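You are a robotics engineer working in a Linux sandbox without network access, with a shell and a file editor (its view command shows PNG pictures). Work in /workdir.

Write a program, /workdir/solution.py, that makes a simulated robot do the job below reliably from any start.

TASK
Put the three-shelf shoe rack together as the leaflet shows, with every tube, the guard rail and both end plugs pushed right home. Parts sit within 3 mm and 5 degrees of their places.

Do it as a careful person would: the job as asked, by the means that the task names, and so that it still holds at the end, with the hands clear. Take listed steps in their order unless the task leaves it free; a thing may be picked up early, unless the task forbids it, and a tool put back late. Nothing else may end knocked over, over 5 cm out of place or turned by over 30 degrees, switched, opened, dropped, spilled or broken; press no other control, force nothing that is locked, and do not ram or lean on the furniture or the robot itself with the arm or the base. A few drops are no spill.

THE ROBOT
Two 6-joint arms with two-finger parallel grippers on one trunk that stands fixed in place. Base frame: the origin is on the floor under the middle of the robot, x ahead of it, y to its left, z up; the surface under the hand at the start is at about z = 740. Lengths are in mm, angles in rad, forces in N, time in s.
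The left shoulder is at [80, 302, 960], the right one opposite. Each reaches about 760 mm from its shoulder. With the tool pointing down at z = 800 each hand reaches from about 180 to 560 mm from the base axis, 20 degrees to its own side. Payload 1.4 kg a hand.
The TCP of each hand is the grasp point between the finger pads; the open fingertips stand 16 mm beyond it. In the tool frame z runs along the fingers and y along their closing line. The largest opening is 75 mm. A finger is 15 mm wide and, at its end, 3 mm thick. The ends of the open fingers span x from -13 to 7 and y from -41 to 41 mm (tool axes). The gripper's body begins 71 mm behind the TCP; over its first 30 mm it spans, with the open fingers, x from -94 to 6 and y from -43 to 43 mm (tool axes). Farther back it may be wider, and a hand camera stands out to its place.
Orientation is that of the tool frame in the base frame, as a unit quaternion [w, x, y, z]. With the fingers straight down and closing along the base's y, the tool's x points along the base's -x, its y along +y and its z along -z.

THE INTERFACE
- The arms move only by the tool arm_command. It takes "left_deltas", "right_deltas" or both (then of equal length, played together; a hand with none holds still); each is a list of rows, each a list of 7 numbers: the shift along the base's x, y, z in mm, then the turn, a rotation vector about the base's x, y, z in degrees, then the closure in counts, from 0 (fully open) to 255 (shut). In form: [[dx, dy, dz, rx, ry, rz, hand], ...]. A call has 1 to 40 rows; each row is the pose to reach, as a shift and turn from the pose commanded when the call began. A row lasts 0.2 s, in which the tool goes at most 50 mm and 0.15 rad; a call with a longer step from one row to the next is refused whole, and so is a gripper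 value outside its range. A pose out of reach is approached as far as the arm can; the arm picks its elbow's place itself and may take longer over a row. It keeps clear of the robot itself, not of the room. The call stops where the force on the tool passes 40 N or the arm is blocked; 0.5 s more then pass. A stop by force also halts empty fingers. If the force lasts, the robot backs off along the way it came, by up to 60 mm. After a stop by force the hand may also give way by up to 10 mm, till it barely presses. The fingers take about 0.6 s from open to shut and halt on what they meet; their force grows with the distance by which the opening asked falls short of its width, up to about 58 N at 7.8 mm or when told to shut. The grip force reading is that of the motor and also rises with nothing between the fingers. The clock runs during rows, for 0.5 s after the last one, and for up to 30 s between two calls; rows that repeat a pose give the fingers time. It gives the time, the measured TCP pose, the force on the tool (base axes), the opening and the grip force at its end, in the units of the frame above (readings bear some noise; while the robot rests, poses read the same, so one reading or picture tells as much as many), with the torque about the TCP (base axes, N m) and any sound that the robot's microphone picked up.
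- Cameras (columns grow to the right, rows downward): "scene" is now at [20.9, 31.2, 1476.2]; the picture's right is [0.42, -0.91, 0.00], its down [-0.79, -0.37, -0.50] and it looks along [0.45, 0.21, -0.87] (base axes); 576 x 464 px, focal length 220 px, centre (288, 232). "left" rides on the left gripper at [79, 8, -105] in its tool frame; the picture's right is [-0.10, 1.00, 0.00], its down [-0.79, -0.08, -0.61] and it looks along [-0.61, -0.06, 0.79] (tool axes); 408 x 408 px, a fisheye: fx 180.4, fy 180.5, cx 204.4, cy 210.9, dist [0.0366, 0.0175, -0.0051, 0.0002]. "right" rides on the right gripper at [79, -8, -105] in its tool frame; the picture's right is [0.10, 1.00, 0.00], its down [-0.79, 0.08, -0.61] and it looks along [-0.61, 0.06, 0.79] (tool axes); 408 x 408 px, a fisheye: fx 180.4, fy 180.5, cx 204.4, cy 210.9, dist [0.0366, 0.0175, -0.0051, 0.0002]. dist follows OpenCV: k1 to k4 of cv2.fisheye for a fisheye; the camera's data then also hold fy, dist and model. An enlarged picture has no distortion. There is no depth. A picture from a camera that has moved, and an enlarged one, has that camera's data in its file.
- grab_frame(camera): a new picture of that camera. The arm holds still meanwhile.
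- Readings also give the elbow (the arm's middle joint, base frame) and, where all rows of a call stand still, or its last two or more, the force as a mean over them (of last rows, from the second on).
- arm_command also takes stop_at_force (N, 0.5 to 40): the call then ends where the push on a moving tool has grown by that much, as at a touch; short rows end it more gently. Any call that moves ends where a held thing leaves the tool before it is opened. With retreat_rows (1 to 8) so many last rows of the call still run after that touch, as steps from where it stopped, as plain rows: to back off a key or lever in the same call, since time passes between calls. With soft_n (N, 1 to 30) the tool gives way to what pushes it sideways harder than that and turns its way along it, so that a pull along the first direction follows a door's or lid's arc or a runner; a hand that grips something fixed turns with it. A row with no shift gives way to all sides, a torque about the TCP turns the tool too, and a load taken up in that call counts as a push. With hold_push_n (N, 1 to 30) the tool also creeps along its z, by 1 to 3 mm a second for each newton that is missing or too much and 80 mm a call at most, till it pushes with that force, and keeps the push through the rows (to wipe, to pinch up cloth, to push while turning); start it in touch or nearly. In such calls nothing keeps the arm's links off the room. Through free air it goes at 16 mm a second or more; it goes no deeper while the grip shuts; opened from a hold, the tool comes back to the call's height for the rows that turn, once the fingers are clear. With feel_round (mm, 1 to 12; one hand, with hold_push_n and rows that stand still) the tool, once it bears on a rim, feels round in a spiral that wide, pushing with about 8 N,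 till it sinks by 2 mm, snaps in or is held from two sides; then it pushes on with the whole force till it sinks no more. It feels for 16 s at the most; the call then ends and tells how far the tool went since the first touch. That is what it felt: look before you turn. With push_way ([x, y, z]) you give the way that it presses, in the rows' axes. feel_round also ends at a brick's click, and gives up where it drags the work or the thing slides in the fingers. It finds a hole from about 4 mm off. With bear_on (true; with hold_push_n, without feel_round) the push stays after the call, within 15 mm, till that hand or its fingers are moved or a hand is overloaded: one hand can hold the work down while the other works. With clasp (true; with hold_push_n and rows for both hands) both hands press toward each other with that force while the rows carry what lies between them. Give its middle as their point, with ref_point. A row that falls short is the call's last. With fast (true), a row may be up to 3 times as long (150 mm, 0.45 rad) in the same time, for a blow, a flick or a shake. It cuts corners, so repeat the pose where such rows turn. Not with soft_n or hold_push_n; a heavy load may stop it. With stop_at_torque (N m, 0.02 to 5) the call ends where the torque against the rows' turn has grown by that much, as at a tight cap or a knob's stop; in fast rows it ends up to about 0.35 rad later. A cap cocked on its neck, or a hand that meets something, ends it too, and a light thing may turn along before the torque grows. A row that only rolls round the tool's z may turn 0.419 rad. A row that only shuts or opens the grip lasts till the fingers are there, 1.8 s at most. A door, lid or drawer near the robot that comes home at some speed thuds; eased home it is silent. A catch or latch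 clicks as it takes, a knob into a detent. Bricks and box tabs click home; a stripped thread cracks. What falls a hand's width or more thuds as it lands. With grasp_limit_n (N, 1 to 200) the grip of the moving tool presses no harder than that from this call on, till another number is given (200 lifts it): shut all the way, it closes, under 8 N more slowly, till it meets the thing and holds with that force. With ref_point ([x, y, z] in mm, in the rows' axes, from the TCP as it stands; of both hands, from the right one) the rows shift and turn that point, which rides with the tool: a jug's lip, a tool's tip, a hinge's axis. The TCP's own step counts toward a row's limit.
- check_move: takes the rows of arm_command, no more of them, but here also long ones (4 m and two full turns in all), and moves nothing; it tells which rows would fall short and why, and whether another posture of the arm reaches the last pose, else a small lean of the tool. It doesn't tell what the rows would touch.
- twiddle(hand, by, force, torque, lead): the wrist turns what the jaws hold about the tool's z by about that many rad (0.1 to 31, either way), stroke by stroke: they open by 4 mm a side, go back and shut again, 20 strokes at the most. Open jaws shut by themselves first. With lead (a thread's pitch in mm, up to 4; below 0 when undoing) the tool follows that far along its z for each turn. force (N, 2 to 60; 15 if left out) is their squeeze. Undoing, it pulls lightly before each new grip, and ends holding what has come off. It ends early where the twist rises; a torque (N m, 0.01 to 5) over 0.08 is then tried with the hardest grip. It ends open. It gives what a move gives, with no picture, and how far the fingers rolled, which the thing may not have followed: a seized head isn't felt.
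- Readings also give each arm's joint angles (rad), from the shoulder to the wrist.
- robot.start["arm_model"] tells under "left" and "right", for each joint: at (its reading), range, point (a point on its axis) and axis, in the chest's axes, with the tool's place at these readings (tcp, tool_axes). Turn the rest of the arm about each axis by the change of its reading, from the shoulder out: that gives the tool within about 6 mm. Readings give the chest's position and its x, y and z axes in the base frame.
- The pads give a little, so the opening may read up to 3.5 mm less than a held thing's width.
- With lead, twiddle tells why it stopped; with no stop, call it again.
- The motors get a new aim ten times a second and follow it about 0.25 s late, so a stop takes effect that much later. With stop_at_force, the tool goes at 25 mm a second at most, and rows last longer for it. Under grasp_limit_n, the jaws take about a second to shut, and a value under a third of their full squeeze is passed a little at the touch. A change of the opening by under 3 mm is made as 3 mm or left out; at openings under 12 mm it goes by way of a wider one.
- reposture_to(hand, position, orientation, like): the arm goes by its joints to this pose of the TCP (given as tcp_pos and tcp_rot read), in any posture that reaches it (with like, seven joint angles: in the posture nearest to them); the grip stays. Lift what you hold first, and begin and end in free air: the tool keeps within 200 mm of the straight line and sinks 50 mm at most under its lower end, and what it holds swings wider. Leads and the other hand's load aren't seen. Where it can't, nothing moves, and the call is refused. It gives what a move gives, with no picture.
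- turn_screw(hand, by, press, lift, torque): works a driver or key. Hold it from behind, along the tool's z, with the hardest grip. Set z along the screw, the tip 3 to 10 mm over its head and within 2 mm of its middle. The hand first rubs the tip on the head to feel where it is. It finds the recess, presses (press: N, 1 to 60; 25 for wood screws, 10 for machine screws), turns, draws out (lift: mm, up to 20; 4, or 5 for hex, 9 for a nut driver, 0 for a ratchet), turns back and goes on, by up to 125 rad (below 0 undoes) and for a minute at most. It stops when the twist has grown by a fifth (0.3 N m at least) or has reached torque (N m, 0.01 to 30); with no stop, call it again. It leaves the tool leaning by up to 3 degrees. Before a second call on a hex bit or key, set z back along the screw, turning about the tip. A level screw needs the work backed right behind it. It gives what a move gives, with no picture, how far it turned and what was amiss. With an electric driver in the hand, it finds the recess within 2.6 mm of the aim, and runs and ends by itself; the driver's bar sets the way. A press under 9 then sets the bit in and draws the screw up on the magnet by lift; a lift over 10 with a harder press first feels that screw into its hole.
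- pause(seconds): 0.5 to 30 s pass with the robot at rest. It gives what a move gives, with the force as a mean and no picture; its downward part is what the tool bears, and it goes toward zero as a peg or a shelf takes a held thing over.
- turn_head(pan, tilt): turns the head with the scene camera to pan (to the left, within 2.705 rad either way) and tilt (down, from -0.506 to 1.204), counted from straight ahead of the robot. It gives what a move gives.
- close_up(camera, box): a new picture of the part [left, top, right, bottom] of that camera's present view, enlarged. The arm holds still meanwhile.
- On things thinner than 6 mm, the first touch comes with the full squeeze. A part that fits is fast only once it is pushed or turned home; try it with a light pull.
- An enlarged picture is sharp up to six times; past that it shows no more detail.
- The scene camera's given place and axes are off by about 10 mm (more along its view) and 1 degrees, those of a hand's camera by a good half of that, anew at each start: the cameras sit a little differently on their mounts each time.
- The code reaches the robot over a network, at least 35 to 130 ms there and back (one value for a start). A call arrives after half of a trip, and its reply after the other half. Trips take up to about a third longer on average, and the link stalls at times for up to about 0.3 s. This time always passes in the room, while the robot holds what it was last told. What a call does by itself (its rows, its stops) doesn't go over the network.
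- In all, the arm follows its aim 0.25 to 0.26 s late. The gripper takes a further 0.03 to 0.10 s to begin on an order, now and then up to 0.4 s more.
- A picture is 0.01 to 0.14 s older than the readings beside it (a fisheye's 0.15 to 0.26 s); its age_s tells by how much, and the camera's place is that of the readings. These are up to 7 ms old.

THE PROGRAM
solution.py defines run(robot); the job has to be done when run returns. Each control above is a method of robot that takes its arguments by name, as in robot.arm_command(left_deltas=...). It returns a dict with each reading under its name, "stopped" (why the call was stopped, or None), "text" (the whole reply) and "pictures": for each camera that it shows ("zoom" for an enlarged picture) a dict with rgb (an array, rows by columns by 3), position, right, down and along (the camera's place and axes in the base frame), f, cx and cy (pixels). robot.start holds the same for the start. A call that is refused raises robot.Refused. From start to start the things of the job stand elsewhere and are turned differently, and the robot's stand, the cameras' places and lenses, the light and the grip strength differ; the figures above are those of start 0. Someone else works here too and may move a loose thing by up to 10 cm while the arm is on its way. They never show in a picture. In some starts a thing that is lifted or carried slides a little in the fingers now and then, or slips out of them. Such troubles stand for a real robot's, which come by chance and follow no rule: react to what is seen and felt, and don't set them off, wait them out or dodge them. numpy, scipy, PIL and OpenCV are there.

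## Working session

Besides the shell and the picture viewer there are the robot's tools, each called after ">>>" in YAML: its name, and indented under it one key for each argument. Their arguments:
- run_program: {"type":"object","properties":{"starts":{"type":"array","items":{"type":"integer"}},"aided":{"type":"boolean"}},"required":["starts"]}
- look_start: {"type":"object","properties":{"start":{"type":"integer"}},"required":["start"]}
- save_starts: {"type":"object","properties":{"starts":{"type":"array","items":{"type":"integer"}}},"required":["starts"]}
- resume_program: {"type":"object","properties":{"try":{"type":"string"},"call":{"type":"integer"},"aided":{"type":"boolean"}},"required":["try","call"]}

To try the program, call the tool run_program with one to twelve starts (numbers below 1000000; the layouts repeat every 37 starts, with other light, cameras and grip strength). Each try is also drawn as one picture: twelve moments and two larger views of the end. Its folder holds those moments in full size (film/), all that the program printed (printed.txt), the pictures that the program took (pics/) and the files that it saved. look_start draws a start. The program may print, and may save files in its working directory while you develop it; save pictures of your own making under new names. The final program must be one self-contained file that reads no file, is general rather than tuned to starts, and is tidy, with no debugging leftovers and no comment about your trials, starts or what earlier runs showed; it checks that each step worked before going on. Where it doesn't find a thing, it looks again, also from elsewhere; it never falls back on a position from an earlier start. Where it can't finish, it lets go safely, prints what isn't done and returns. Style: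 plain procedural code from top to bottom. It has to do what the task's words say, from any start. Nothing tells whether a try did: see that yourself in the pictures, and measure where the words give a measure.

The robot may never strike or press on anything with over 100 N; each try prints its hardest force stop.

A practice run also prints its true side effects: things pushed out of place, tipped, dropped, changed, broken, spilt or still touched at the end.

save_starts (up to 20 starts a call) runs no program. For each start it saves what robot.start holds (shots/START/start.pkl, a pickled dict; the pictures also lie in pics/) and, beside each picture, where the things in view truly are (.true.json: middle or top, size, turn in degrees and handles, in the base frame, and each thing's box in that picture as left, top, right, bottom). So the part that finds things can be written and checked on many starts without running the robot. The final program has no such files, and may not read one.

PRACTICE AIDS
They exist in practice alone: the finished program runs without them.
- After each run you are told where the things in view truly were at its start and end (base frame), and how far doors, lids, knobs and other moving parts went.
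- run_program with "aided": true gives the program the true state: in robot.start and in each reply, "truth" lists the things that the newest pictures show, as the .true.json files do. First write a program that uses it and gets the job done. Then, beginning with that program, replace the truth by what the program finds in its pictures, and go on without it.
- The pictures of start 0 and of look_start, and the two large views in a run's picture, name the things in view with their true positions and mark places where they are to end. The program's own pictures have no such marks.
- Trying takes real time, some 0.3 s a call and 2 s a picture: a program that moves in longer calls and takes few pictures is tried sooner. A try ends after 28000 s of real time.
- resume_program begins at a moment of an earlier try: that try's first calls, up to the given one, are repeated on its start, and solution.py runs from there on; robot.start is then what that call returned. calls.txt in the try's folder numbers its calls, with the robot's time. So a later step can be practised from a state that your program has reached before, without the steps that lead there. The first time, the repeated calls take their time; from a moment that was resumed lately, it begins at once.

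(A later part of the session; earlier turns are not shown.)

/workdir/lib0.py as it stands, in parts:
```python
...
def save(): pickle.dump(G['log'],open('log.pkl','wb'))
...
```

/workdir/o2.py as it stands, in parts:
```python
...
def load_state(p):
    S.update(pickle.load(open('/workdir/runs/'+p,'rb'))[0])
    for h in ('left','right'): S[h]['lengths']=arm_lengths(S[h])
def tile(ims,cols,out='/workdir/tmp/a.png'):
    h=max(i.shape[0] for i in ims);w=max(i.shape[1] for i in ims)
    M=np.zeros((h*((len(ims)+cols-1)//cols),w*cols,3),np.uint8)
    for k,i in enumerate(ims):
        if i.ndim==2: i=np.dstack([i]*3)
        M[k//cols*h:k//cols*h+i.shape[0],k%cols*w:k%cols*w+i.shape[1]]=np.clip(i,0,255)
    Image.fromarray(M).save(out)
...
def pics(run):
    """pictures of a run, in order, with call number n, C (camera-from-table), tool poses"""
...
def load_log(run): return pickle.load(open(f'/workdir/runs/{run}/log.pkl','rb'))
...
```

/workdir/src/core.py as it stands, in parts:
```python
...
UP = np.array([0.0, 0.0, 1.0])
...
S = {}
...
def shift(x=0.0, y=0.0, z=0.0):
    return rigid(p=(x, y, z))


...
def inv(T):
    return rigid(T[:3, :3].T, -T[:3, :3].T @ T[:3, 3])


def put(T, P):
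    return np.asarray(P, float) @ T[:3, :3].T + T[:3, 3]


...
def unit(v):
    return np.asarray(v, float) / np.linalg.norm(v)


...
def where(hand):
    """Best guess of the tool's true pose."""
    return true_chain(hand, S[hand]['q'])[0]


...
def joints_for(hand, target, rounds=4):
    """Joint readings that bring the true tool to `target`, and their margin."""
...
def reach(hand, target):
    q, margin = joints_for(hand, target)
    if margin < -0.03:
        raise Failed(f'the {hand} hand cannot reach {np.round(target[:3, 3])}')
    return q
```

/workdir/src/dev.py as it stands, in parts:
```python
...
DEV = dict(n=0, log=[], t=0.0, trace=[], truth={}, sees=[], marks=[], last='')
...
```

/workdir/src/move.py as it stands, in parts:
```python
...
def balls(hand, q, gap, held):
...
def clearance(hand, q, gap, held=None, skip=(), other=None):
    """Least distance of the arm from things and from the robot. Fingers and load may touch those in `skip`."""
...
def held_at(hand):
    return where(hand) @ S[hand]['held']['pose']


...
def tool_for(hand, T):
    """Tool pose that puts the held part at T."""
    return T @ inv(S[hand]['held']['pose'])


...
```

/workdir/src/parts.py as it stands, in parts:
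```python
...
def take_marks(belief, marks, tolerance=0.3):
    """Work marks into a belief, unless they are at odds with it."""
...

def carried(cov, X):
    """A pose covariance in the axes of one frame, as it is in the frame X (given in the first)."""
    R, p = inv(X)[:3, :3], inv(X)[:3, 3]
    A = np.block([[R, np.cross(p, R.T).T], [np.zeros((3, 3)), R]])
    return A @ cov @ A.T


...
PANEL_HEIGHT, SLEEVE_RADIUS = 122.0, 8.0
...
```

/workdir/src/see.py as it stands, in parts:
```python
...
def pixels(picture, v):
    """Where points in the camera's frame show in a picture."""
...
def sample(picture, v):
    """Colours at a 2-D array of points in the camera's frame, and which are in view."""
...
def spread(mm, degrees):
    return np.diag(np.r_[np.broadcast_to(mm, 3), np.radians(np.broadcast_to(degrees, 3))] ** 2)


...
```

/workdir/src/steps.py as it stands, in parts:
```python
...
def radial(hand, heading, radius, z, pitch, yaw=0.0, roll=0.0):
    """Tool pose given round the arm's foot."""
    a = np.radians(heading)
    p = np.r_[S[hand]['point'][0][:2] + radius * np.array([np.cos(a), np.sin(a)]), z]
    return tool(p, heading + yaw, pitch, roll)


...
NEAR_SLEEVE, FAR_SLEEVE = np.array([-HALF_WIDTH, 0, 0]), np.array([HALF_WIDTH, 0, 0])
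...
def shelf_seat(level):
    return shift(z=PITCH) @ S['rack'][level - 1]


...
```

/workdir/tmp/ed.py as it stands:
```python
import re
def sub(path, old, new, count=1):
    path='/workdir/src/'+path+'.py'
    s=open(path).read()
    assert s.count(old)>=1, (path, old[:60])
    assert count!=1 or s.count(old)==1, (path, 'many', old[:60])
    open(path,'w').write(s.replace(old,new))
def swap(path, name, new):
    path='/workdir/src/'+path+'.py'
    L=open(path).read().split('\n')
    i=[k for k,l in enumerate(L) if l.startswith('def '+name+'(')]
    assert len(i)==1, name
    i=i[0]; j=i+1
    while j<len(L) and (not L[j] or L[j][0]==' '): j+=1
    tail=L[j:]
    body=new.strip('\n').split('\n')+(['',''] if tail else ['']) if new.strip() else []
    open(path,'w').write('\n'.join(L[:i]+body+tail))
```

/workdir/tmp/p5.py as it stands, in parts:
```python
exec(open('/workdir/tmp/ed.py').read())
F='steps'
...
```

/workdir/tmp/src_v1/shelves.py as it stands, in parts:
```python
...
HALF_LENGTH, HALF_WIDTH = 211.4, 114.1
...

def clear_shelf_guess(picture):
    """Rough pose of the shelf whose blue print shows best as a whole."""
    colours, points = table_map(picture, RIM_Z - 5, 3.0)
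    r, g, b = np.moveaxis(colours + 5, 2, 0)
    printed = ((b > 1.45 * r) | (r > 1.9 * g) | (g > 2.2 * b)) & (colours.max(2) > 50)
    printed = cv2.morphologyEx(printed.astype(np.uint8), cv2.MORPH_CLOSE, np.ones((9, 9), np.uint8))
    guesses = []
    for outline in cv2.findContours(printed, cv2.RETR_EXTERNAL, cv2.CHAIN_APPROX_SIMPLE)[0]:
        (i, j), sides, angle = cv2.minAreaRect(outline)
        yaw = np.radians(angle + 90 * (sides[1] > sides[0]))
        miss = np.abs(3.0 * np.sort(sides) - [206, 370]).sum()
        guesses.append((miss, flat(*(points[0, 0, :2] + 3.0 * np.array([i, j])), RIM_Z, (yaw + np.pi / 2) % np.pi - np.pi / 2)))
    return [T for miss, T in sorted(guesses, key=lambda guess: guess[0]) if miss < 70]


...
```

```bash
cd /workdir; cat > tmp/g2.py <<'EOF'
exec(open('/workdir/o2.py').read())
import time
load_state('043_start38/end.pkl')
arm=S['left']
print(where('left')[:3,3], held_at('left')[:3,3], arm['q'])
print(clearance('left',arm['q'],arm['gap'],arm['held']),S['nearest'])
hover=shift(z=48)@shelf_seat(2)
goal=reach('left',tool_for('left',hover)); print(goal, clearance('left',goal,arm['gap'],arm['held']),S['nearest'])
for k,v in S['boxes'].items(): print(k, inv(v[0])[:3,3], v[1]) if k[0] in('rack','wall') or isinstance(k,str) else None
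for z in range(0,300,30):
    q,m=joints_for('left',shift(z=z)@where('left')); print(z,round(m,2),round(clearance('left',q,arm['gap'],arm['held'])),S['nearest'], where('right')[:3,3])
EOF
python3 tmp/g2.py
```

```text
[296.66  29.22 916.18] [ 328.89 -191.35  914.52] [1.08 0.04 2.22 0.2  2.25 0.64]
3.0799552720642396 ('right of the work', np.int64(121))
[-0.55  0.43  0.82  1.04  1.13 -0.37] 30.68113585967472 (('post', 1, 2), np.int64(43))
table [750. 250. 670.] [ 650. 1150.   70.]
pole [-15.   0. 800.] [ 45.  45. 800.]
room [ 500. -680.  800.] [900. 220. 800.]
beyond [1096.77  250.    750.  ] [ 303.23 1150.    750.  ]
right of the work [ 809.69 -557.17  432.5 ] [590.31 342.83 432.5 ]
board [354.73 365.78 389.  ] [ 63.98 238.04 389.  ]
('rack', 0) [561.23 316.34 759.  ] [219.4 122.1  19. ]
('rack', 1) [561.23 316.34 926.  ] [219.4 122.1  19. ]
rail [263.75 355.78 793.5 ] [226.4   5.   40. ]
('wall', 0, 1) [560.12 104.95 839.  ] [  8.  122.1  61. ]
('wall', 0, -1) [562.35 527.74 839.  ] [  8.  122.1  61. ]
('wall', 1, 1) [ 560.12  104.95 1006.  ] [  8.  122.1  61. ]
('wall', 1, -1) [ 562.35  527.74 1006.  ] [  8.  122.1  61. ]
0 0.83 3 ('right of the work', np.int64(121)) [ 329.23 -297.7  1059.4 ]
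30 0.86 33 ('right of the work', np.int64(121)) [ 329.23 -297.7  1059.4 ]
60 0.86 35 ('room', np.int64(121)) [ 329.23 -297.7  1059.4 ]
90 0.86 35 ('room', np.int64(121)) [ 329.23 -297.7  1059.4 ]
120 0.85 18 ('other arm', np.int64(92)) [ 329.23 -297.7  1059.4 ]
150 0.73 -8 ('other arm', np.int64(92)) [ 329.23 -297.7  1059.4 ]
180 0.61 -14 ('other arm', np.int64(93)) [ 329.23 -297.7  1059.4 ]
210 0.48 -30 ('other arm', np.int64(41)) [ 329.23 -297.7  1059.4 ]
240 0.35 -30 ('other arm', np.int64(93)) [ 329.23 -297.7  1059.4 ]
270 0.19 -31 ('other arm', np.int64(80)) [ 329.23 -297.7  1059.4 ]
```

```bash
cd /workdir; cat >> tmp/g2.py <<'EOF'
for r in (60,100,140,180):
  for z in (1060,1120,1180,1240):
    for p in (30,55,75):
        q,m=joints_for('right',radial('right',0,r,z,p))
        c,ra=balls('right',q,75,None)
        if m>0.1: print(r,z,p,round(m,2),q,'x',(c[:,0]-ra).min().round(),(c[:,0]+ra).max().round(),'clear',round(clearance('right',q,75)),S['nearest'])
EOF
python3 tmp/g2.py | tail -n +27
```

```text
100 1060 55 0.12 [-0.33 -0.91  2.03  1.41  1.39 -0.23] x -165.0 193.0 clear 81 ('other arm', np.int64(0))
140 1060 30 0.34 [-0.6  -1.19  2.29  1.06  1.07 -0.28] x -173.0 217.0 clear 38 ('own', np.int64(17))
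140 1060 55 0.26 [-0.18 -0.8   2.04  1.28  1.47 -0.1 ] x -153.0 235.0 clear 81 ('other arm', np.int64(0))
140 1120 30 0.37 [-0.59 -1.02  2.01  1.17  1.07 -0.28] x -158.0 217.0 clear 83 ('other arm', np.int64(0))
140 1180 30 0.23 [-0.59 -0.85  1.69  1.31  1.08 -0.27] x -135.0 217.0 clear 83 ('other arm', np.int64(0))
180 1060 30 0.45 [-0.25 -1.09  2.33  0.84  1.36 -0.07] x -194.0 257.0 clear 39 ('own', np.int64(17))
180 1060 55 0.37 [-0.13 -0.67  2.01  1.16  1.5  -0.05] x -129.0 275.0 clear 81 ('other arm', np.int64(0))
180 1060 75 0.11 [-0.09 -0.35  1.78  1.43  1.55 -0.03] x -56.0 343.0 clear 81 ('other arm', np.int64(0))
180 1120 30 0.56 [-0.25 -0.94  2.05  0.97  1.36 -0.07] x -174.0 257.0 clear 81 ('other arm', np.int64(0))
180 1120 55 0.18 [-0.13 -0.54  1.69  1.36  1.5  -0.05] x -102.0 275.0 clear 81 ('other arm', np.int64(0))
180 1180 30 0.41 [-0.25 -0.78  1.74  1.13  1.36 -0.08] x -148.0 257.0 clear 81 ('other arm', np.int64(0))
180 1240 30 0.22 [-0.25 -0.59  1.35  1.32  1.36 -0.08] x -109.0 257.0 clear 81 ('other arm', np.int64(0))
```

```bash
cd /workdir; ls runs/043_start38/film | head -20; python3 -c "
from PIL import Image
im=Image.open('runs/043_start38/film.png'); print(im.size); im.thumbnail((1100,1100)); im.save('tmp/a.png')"
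```

```text
00_0s.png
01_22s.png
02_60s.png
03_84s.png
04_127s.png
05_158s.png
06_224s.png
07_283s.png
08_406s.png
09_505s.png
10_658s.png
11_695s.png
(1280, 1000)
```

View /workdir/tmp/a.png

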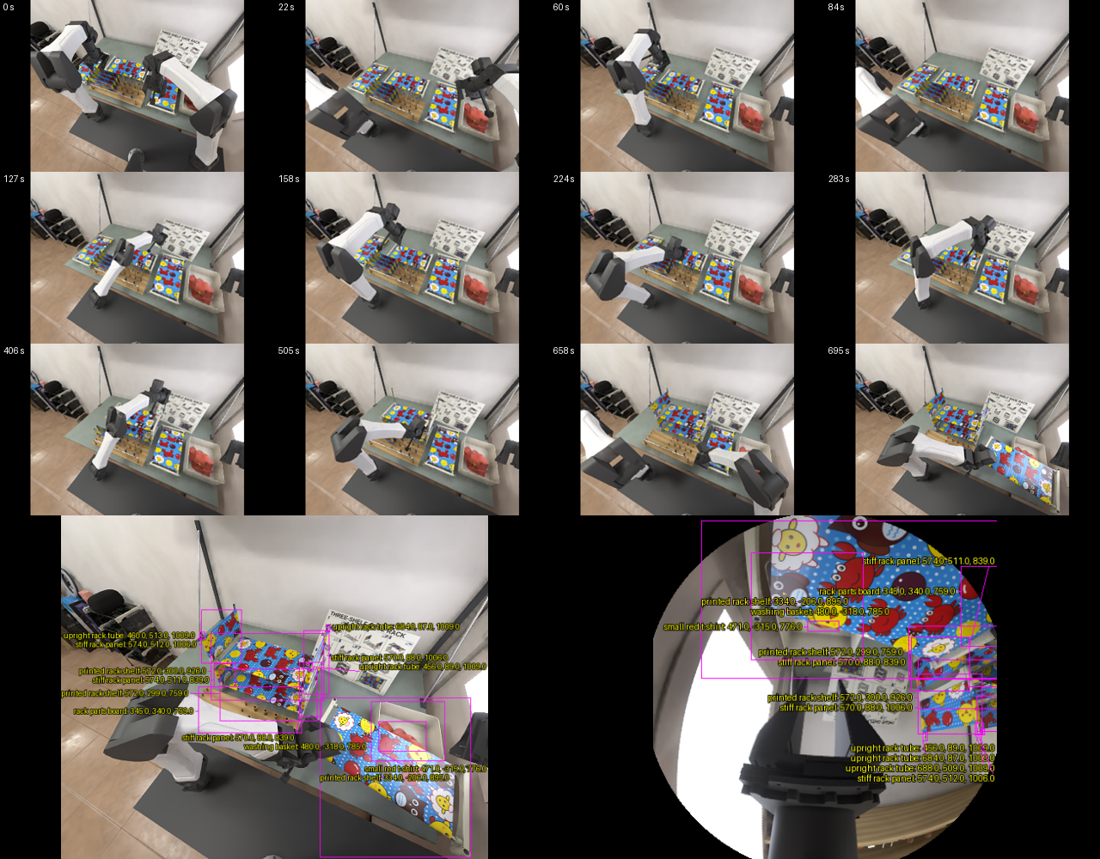

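```bash
cd /workdir; cat > tmp/g3.py <<'EOF'
import re,glob,sys,numpy as np
for f in sorted(glob.glob(f'/workdir/runs/{sys.argv[1]}*/trace.txt')):
    P=[]
    for l in open(f):
        m=re.match(r'\[(\d+) \d+s\] see_shelf \d+ \[(.*?)\]',l)
        if m:
            v=np.array(m[2].split(),float)
            if abs(v[2]-778)<0.01: P.append((int(m[1]),v))
    out=[]
    for name,lo,hi in (('R',-400,120),('M',120,560),('L',560,1100)):
        Q=[(n,v) for n,v in P if lo<v[1]<hi]
        for (n0,a),(n1,b) in zip(Q,Q[1:]):
            if np.linalg.norm(a[:2]-b[:2])>3: out.append(f'{name} {n0}-{n1} {(b-a)[[0,1,5]].round()}')
    print(f.split('/')[3],'; '.join(out))
EOF
python3 tmp/g3.py 04; python3 tmp/g3.py 03 | head -20
```

```text
040_start1 
041_start39 M 66-78 [-26. -44.  -1.]
041_start42 M 64-76 [-17. -54.  -4.]
041_start49 M 65-77 [-34. -67.  -2.]
041_start53 M 64-76 [ -2. -59.   3.]; M 86-109 [ 2. -2.  0.]
042_start49 
043_start37 M 66-77 [-26. -45.  -0.]
043_start38 M 66-76 [-23. -41.  -0.]
043_start39 M 66-79 [-27. -43.  -1.]
043_start40 M 64-76 [-34. -42.  -1.]
043_start41 M 64-79 [-13. -25.   2.]
043_start43 M 66-77 [-26. -42.  -0.]; M 89-110 [ 3. -2.  0.]
043_start44 M 67-77 [-24. -40.   0.]
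043_start46 M 65-76 [-20. -38.   2.]; M 90-112 [ 3. -2.  0.]; M 133-155 [ 3.  2. -1.]
043_start47 M 65-75 [-30. -44.   1.]
043_start48 M 64-77 [-28. -52.  -3.]
043_start49 M 65-76 [-33. -68.  -3.]
043_start53 M 64-76 [ -1. -60.   3.]; M 87-110 [ 2. -2.  0.]; M 195-219 [3. 1. 0.]
030_start7 
031_start16 M 64-74 [ -1. -51.   4.]
031_start7 M 65-77 [-22. -37.   0.]; M 89-113 [-3.  2. -1.]
031_start8 
032_start7 
033_start7 
034_start7 
035_start8 
036_start8 
037_start1 M 66-76 [-26. -50.  -1.]
037_start7 M 65-78 [-21. -36.   0.]
038_start1 
039_start1 
```

```bash
cd /workdir; cat > tmp/g4.py <<'EOF'
import re,glob,sys,numpy as np
R=[]
for f in sorted(glob.glob(f'/workdir/runs/{sys.argv[1]}*/trace.txt')):
    plan=None
    for l in open(f):
        m=re.search(r'plan panel (\d) (\S+) (\S+) \[(.*?)\] (\S+)',l)
        if m: plan=m
        m=re.search(r'\] panel sight.*turn \[(.*?)\]',l)
        if m: t=np.array(m[1].split(),float)
        m=re.search(r'TRUE held panel \[(.*?)\]',l)
        if m and plan:
            v=np.array(m[1].split(),float); R.append((float(plan[3]),float(plan[2]),float(plan[4].split()[2]),round(v[1]*2+t[2]*4,1),float(plan[5]),f.split('/')[3][9:])); plan=None
for r in sorted(R): print(*r,end=' | ')
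EOF
python3 tmp/g4.py 043
```

```text
-15.0 25.0 -11.42 -3.3 0.32 44 | -15.0 25.0 -11.42 3.0 0.73 49 | -15.0 30.0 -11.12 1.9 0.51 38 | -15.0 30.0 -11.12 1.9 0.51 48 | -15.0 30.0 -11.12 2.0 0.77 43 | -15.0 30.0 -11.12 2.6 0.77 47 | -15.0 30.0 -11.12 3.6 0.45 39 | -15.0 30.0 -11.12 3.7 0.77 41 | -15.0 30.0 -11.12 3.8 0.41 37 | -15.0 30.0 -11.12 5.2 0.53 40 | -15.0 30.0 -11.12 13.4 0.77 46 | -15.0 35.0 -32.85 2.7 0.73 53 | -11.0 25.0 -33.84 3.2 -0.06 44 | -11.0 25.0 -33.84 6.0 0.19 49 | -11.0 60.0 -10.62 1.2 0.8 38 | -11.0 60.0 -10.62 2.6 0.74 37 | -11.0 60.0 -10.62 3.1 0.76 43 | -11.0 60.0 -10.62 4.8 0.78 47 | -6.0 35.0 -61.14 2.4 0.32 37 | -6.0 35.0 -49.14 -1.2 0.37 39 | -6.0 35.0 -49.14 0.2 0.4 38 | -6.0 35.0 -49.14 1.8 0.41 41 | -6.0 35.0 -49.14 2.6 0.67 47 | -6.0 35.0 -49.14 2.8 0.42 40 | -6.0 35.0 -49.14 3.1 0.78 43 | -6.0 35.0 -49.14 3.6 0.14 46 | -6.0 35.0 -49.14 4.1 0.29 48 | -6.0 40.0 -61.04 1.8 0.03 53 | -6.0 55.0 -11.77 -0.8 0.47 44 | -6.0 55.0 -11.77 2.2 0.45 49 | -6.0 60.0 -11.7 1.7 0.69 41 | -6.0 60.0 -11.7 3.6 0.69 46 | -6.0 65.0 -11.64 -0.4 0.84 40 | -6.0 65.0 -11.64 2.6 0.84 39 | -6.0 65.0 -11.64 2.8 0.84 53 | -6.0 65.0 -11.64 7.9 0.84 48 | 0.0 50.0 -13.0 -2.3 0.95 38 | 0.0 50.0 -13.0 -0.3 0.95 47 | 0.0 50.0 -13.0 0.1 0.95 44 | 0.0 50.0 -13.0 0.2 0.95 43 | 0.0 50.0 -13.0 0.4 0.93 41 | 0.0 50.0 -13.0 0.4 0.95 39 | 0.0 50.0 -13.0 0.5 0.95 37 | 0.0 50.0 -13.0 1.0 0.9 40 | 0.0 50.0 -13.0 2.6 0.95 49 | 0.0 50.0 -13.0 2.8 0.95 48 | 0.0 50.0 -13.0 3.0 0.95 46 | 0.0 55.0 -13.0 -7.2 0.93 53 | 
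```

```bash
cd /workdir; cat > tmp/p6.py <<'EOF'
exec(open('/workdir/tmp/ed.py').read())
sub('shelves','''    r, g, b = np.moveaxis(colours + 5, 2, 0)
    printed = ((b > 1.45 * r) | (r > 1.9 * g) | (g > 2.2 * b)) & (colours.max(2) > 50)
    printed = cv2.morphologyEx(printed.astype(np.uint8),''','''    printed = cv2.morphologyEx(vivid(colours).astype(np.uint8),''')
sub('shelves','''def clear_shelf_guess(''','''def vivid(colours):
    """Which colours are the blue, the red or the yellow of the print."""
    r, g, b = np.moveaxis(colours + 5, -1, 0)
    return ((b > 1.45 * r) | (r > 1.9 * g) | (g > 2.2 * b)) & (colours.max(-1) > 50)


def clear_shelf_guess(''')
sub('parts','''def carried(cov, X):''','''def see_cloth_edge(belief, picture, A, B, radius):
    """Work the free outline of a printed sleeve into a belief, for a camera that looks along the panel."""
    if not picture:
        return False
    T, middle = picture['from'] @ belief['T'], (A + B) / 2
    eye_at = inv(T)[:3, 3]
    side = unit(np.cross(B - A, A - eye_at))
    side *= np.sign(side[1] * eye_at[1])
    offsets = np.arange(-24, 52, 0.25)
    colours, inside = sample(picture, put(T, np.linspace(A, B, 80)[:, None] + offsets[:, None] * side))
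    cloth = np.r_[0, np.cumsum((vivid(colours) & inside).mean(0))]
    before, after = (cloth[10:-30] - cloth[:-40]) / 10, (cloth[40:] - cloth[10:-30]) / 30
    scores = (before - 2 * after) * (inside.mean(0)[39:] > 0.5)
    u = pixels(picture, put(T, middle + np.outer(offsets[scores.argmax() + 10] + np.array([0, 1]), side)))
    DEV['last'] = '-'  # DEV
    DEV['edge'] = u[0], scores, offsets  # DEV
    used = scores.max() > 0.15 and take_marks(belief, [(picture, middle + radius * side, u[0], (u[1] - u[0]) / np.sum((u[1] - u[0]) ** 2))], 0.8)
    DEV['sees'].append(f"edge {scores.max():.2f} {offsets[scores.argmax() + 10] - radius:.1f} s{DEV['last']}{'' if used else ' NO'}")  # DEV
    return used


def carried(cov, X):''')
EOF
python3 tmp/p6.py; cat > tmp/g5.py <<'EOF'
exec(open('/workdir/o2.py').read())
import re
ims=[]
for run in sorted(glob.glob('/workdir/runs/043_*')):
    run=run.split('/')[-1]
    L={e['n']:e for e in load_log(run)}
    ns=[n for n,e in L.items() if any(t[0]=='panel' for t in e.get('told',[]))][:5]
    P={p['n']:p for p in pics(run) if p['n']+1 in ns}
    tr={int(m[1]):np.array(m[2].split(),float) for m in re.finditer(r'\[(\d+) \d+s\]    TRUE held panel \[(.*?)\]',open(f'/workdir/runs/{run}/trace.txt').read())}
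    for n in ns:
        p=P[n-1]; tag,B,T=L[n]['told'][0]
        b=dict(T=B,cov=spread(0.1,0.01)+carried(spread(0,[0,0,3]),shift(HALF_WIDTH))); DEV['sees']=[]
        ok=see_cloth_edge(b,p,FAR_SLEEVE-115*UP,FAR_SLEEVE-8*UP,SLEEVE_RADIUS)
        e=inv(p['from']@B)[:3,3]
        if e[1]>14:
            print(run[9:],n,'eye',e[1].round(),DEV['sees'],'true',(2*tr[n][1]).round(1))
            im=p['rgb'].copy(); u=DEV['edge'][0]; cv2.circle(im,tuple(int(v) for v in u),5,(0,255,0),2); s=200/max(im.shape); im=cv2.resize(im,None,fx=s,fy=s,interpolation=cv2.INTER_AREA); cv2.putText(im,run[9:]+' '+str(n),(3,14),0,0.5,(0,255,0),1); ims.append(im)
tile(ims[:30],6)
EOF
python3 tmp/g5.py
```

```text
37 185 eye 29.0 ['edge 0.00 -29.5 s- NO'] true 2.6
37 363 eye 40.0 ['edge 0.00 -29.5 s- NO'] true 3.8
37 393 eye 20.0 ['edge 0.35 1.5 s0'] true 2.4
38 191 eye 24.0 ['edge 0.00 -29.5 s- NO'] true 1.2
38 361 eye 35.0 ['edge 0.00 -29.5 s- NO'] true 1.9
38 390 eye 15.0 ['edge 0.28 -15.2 s2'] true -1.4
39 193 eye 20.0 ['edge 0.00 -29.5 s- NO'] true 2.5
39 356 eye 43.0 ['edge 0.00 -29.5 s- NO'] true 3.6
39 380 eye 21.0 ['edge 0.40 -27.2 s5'] true -2.6
40 184 eye 22.0 ['edge 0.00 -29.5 s- NO'] true -0.4
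40 346 eye 42.0 ['edge 0.00 -29.5 s- NO'] true 5.2
40 375 eye 24.0 ['edge 0.42 -2.2 s0'] true -1.2
41 192 eye 24.0 ['edge 0.00 -29.5 s- NO'] true 1.7
41 356 eye 44.0 ['edge 0.00 -29.5 s- NO'] true 3.7
41 379 eye 25.0 ['edge 0.52 -5.0 s0'] true -2.4
43 181 eye 31.0 ['edge 0.00 -29.5 s- NO'] true 3.1
43 353 eye 43.0 ['edge 0.00 -29.5 s- NO'] true 1.9
43 378 eye 22.0 ['edge 0.40 -4.2 s0'] true -0.1
44 180 eye 32.0 ['edge 0.00 -29.5 s- NO'] true -0.8
44 208 eye 16.0 ['edge 0.00 -29.5 s- NO'] true -0.1
44 350 eye 51.0 ['edge 0.27 3.0 s0'] true -3.4
44 375 eye 41.0 ['edge 0.60 -1.5 s0'] true 3.0
44 400 eye 45.0 ['edge 0.61 -1.2 s0'] true 0.4
46 187 eye 25.0 ['edge 0.00 -29.5 s- NO'] true 3.6
46 395 eye 51.0 ['edge 0.24 17.0 s2'] true 13.6
46 423 eye 49.0 ['edge 0.18 22.5 s4'] true 23.2
46 453 eye 48.0 ['edge 0.00 -29.5 s- NO'] true 19.7
47 186 eye 33.0 ['edge 0.00 -29.5 s- NO'] true 4.9
47 194 eye 31.0 ['edge 0.00 -29.5 s- NO'] true 3.0
47 363 eye 45.0 ['edge 0.00 -29.5 s- NO'] true 2.6
47 389 eye 23.0 ['edge 0.39 -2.2 s0'] true 0.7
48 179 eye 17.0 ['edge 0.00 -29.5 s- NO'] true 7.9
48 353 eye 40.0 ['edge 0.00 -29.5 s- NO'] true 1.9
48 380 eye 17.0 ['edge 0.28 -21.5 s3'] true 4.0
49 189 eye 27.0 ['edge 0.00 -29.5 s- NO'] true 2.2
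49 376 eye 45.0 ['edge 0.25 1.8 s0'] true 3.1
49 406 eye 34.0 ['edge 0.62 -1.2 s0'] true 5.9
53 186 eye 18.0 ['edge 0.00 -29.5 s- NO'] true 2.8
53 378 eye 39.0 ['edge 0.24 3.0 s0'] true 2.7
53 403 eye 19.0 ['edge 0.19 -23.5 s4'] true -0.8
```

View /workdir/tmp/a.png

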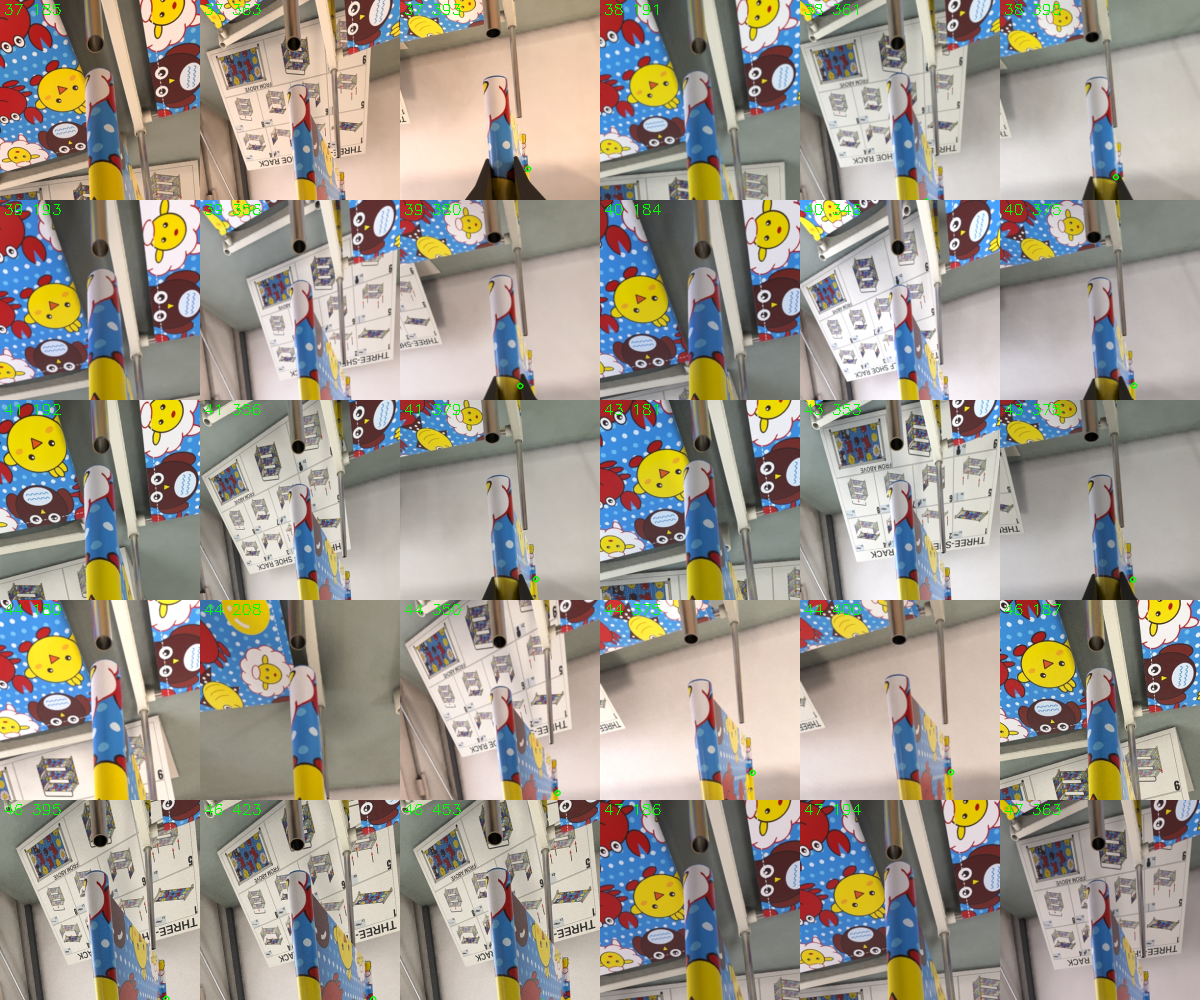

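```bash
cd /workdir; cat > tmp/p7.py <<'EOF'
exec(open('/workdir/tmp/ed.py').read())
swap('parts','see_cloth_edge','''def see_cloth_edge(belief, picture, A, B, radius):
    """Work into a belief the outline of the sleeve from A to B, beyond which no printed cloth shows."""
    T, middle = picture['from'] @ belief['T'], (A + B) / 2
    side = unit(np.cross(B - A, A - inv(T)[:3, 3]))
    side *= np.sign(side[0])
    offsets = np.arange(-24, 52, 0.25)
    colours, inside = sample(picture, put(T, np.linspace(A, B, 80)[:, None] + offsets[:, None] * side))
    cloth = np.r_[0, np.cumsum((vivid(colours) & inside).mean(0))]
    before, after = (cloth[10:-30] - cloth[:-40]) / 10, (cloth[40:] - cloth[10:-30]) / 30
    scores = (before - 2 * after) * (inside.mean(0)[39:] > 0.5)
    u = pixels(picture, put(T, middle + np.outer(offsets[scores.argmax() + 10] + np.array([0, 1]), side)))
    DEV['last'] = '-'  # DEV
    DEV['edge'] = u[0], scores, offsets  # DEV
    used = scores.max() > 0.15 and take_marks(belief, [(picture, middle + radius * side, u[0], (u[1] - u[0]) / np.sum((u[1] - u[0]) ** 2))], 0.8)
    DEV['sees'].append(f"edge {scores.max():.2f} {offsets[scores.argmax() + 10] - radius:.1f} s{DEV['last']}{'' if used else ' NO'}")  # DEV
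    return used
''')
EOF
python3 tmp/p7.py; cat > tmp/g5.py <<'EOF'
exec(open('/workdir/o2.py').read())
import re
ims=[]
for run in sorted(glob.glob('/workdir/runs/043_*')):
    run=run.split('/')[-1]
    L={e['n']:e for e in load_log(run)}
    ns=[n for n,e in L.items() if any(t[0]=='panel' for t in e.get('told',[]))]
    P={p['n']:p for p in pics(run) if p['n'] in ns}
    tr={int(m[1]):np.array(m[2].split(),float) for m in re.finditer(r'\[(\d+) \d+s\]    TRUE held panel \[(.*?)\]',open(f'/workdir/runs/{run}/trace.txt').read())}
    for n in ns:
        p=P[n]; tag,B,T=L[n]['told'][0]
        if B[1,3]<300: continue
        b=dict(T=B,cov=spread(0.1,0.01)+carried(spread(0,[0,0,3]),shift(HALF_WIDTH))); DEV['sees']=[]
        ok=see_cloth_edge(b,p,FAR_SLEEVE-115*UP,FAR_SLEEVE-8*UP,SLEEVE_RADIUS)
        print(run[9:],n,DEV['sees'],'moved',(put(b['T'],FAR_SLEEVE)-put(B,FAR_SLEEVE))[1].round(1),'true',(2*tr[n][1]).round(1))
        im=p['rgb'].copy(); u=DEV['edge'][0]; cv2.circle(im,tuple(int(v) for v in u),5,(0,255,0),2); s=260/max(im.shape); im=cv2.resize(im,None,fx=s,fy=s,interpolation=cv2.INTER_AREA); cv2.putText(im,run[9:]+' '+str(n),(3,14),0,0.5,(0,255,0),1); ims.append(im)
tile(ims[:8],4)
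EOF
python3 tmp/g5.py
```

```text
37 211 ['edge 0.90 0.2 s0'] moved -0.3 true -1.0
37 393 ['edge 0.86 -3.8 s0'] moved 4.5 true 2.4
38 215 ['edge 0.87 -0.2 s0'] moved 0.3 true -2.2
38 390 ['edge 0.85 0.5 s0'] moved -0.6 true -1.4
39 216 ['edge 0.90 -0.8 s0'] moved 0.9 true 0.4
39 380 ['edge 0.93 0.0 s0'] moved 0.0 true -2.6
40 208 ['edge 0.91 -1.5 s0'] moved 1.8 true 0.9
40 375 ['edge 0.90 0.0 s0'] moved 0.0 true -1.2
41 215 ['edge 0.90 0.0 s0'] moved 0.0 true -1.4
41 379 ['edge 0.91 -0.2 s0'] moved 0.3 true -2.4
43 206 ['edge 0.90 0.2 s0'] moved -0.3 true -1.1
43 378 ['edge 0.92 0.0 s0'] moved 0.0 true -0.1
44 208 ['edge 0.90 -0.2 s0'] moved 0.3 true -0.1
44 375 ['edge 0.91 -3.2 s0'] moved 3.8 true 3.0
44 400 ['edge 0.92 -0.2 s0'] moved 0.3 true 0.4
46 216 ['edge 0.91 0.0 s0'] moved 0.0 true 1.3
46 844 ['edge 0.90 0.0 s0'] moved 0.0 true 0.0
47 218 ['edge 0.90 0.2 s0'] moved -0.3 true -1.2
47 389 ['edge 0.88 0.0 s0'] moved 0.0 true 0.7
48 204 ['edge 0.87 -0.2 s0'] moved 0.3 true 1.2
48 380 ['edge 0.86 -4.2 s0'] moved 5.1 true 4.0
49 214 ['edge 0.90 -0.2 s0'] moved 0.3 true 0.0
49 406 ['edge 0.84 -4.0 s0'] moved 4.7 true 5.9
53 209 ['edge 0.92 8.0 s1'] moved -9.7 true -7.1
53 237 ['edge 0.90 0.0 s0'] moved 0.0 true 1.2
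53 403 ['edge 0.92 0.0 s0'] moved 0.0 true -0.8
```

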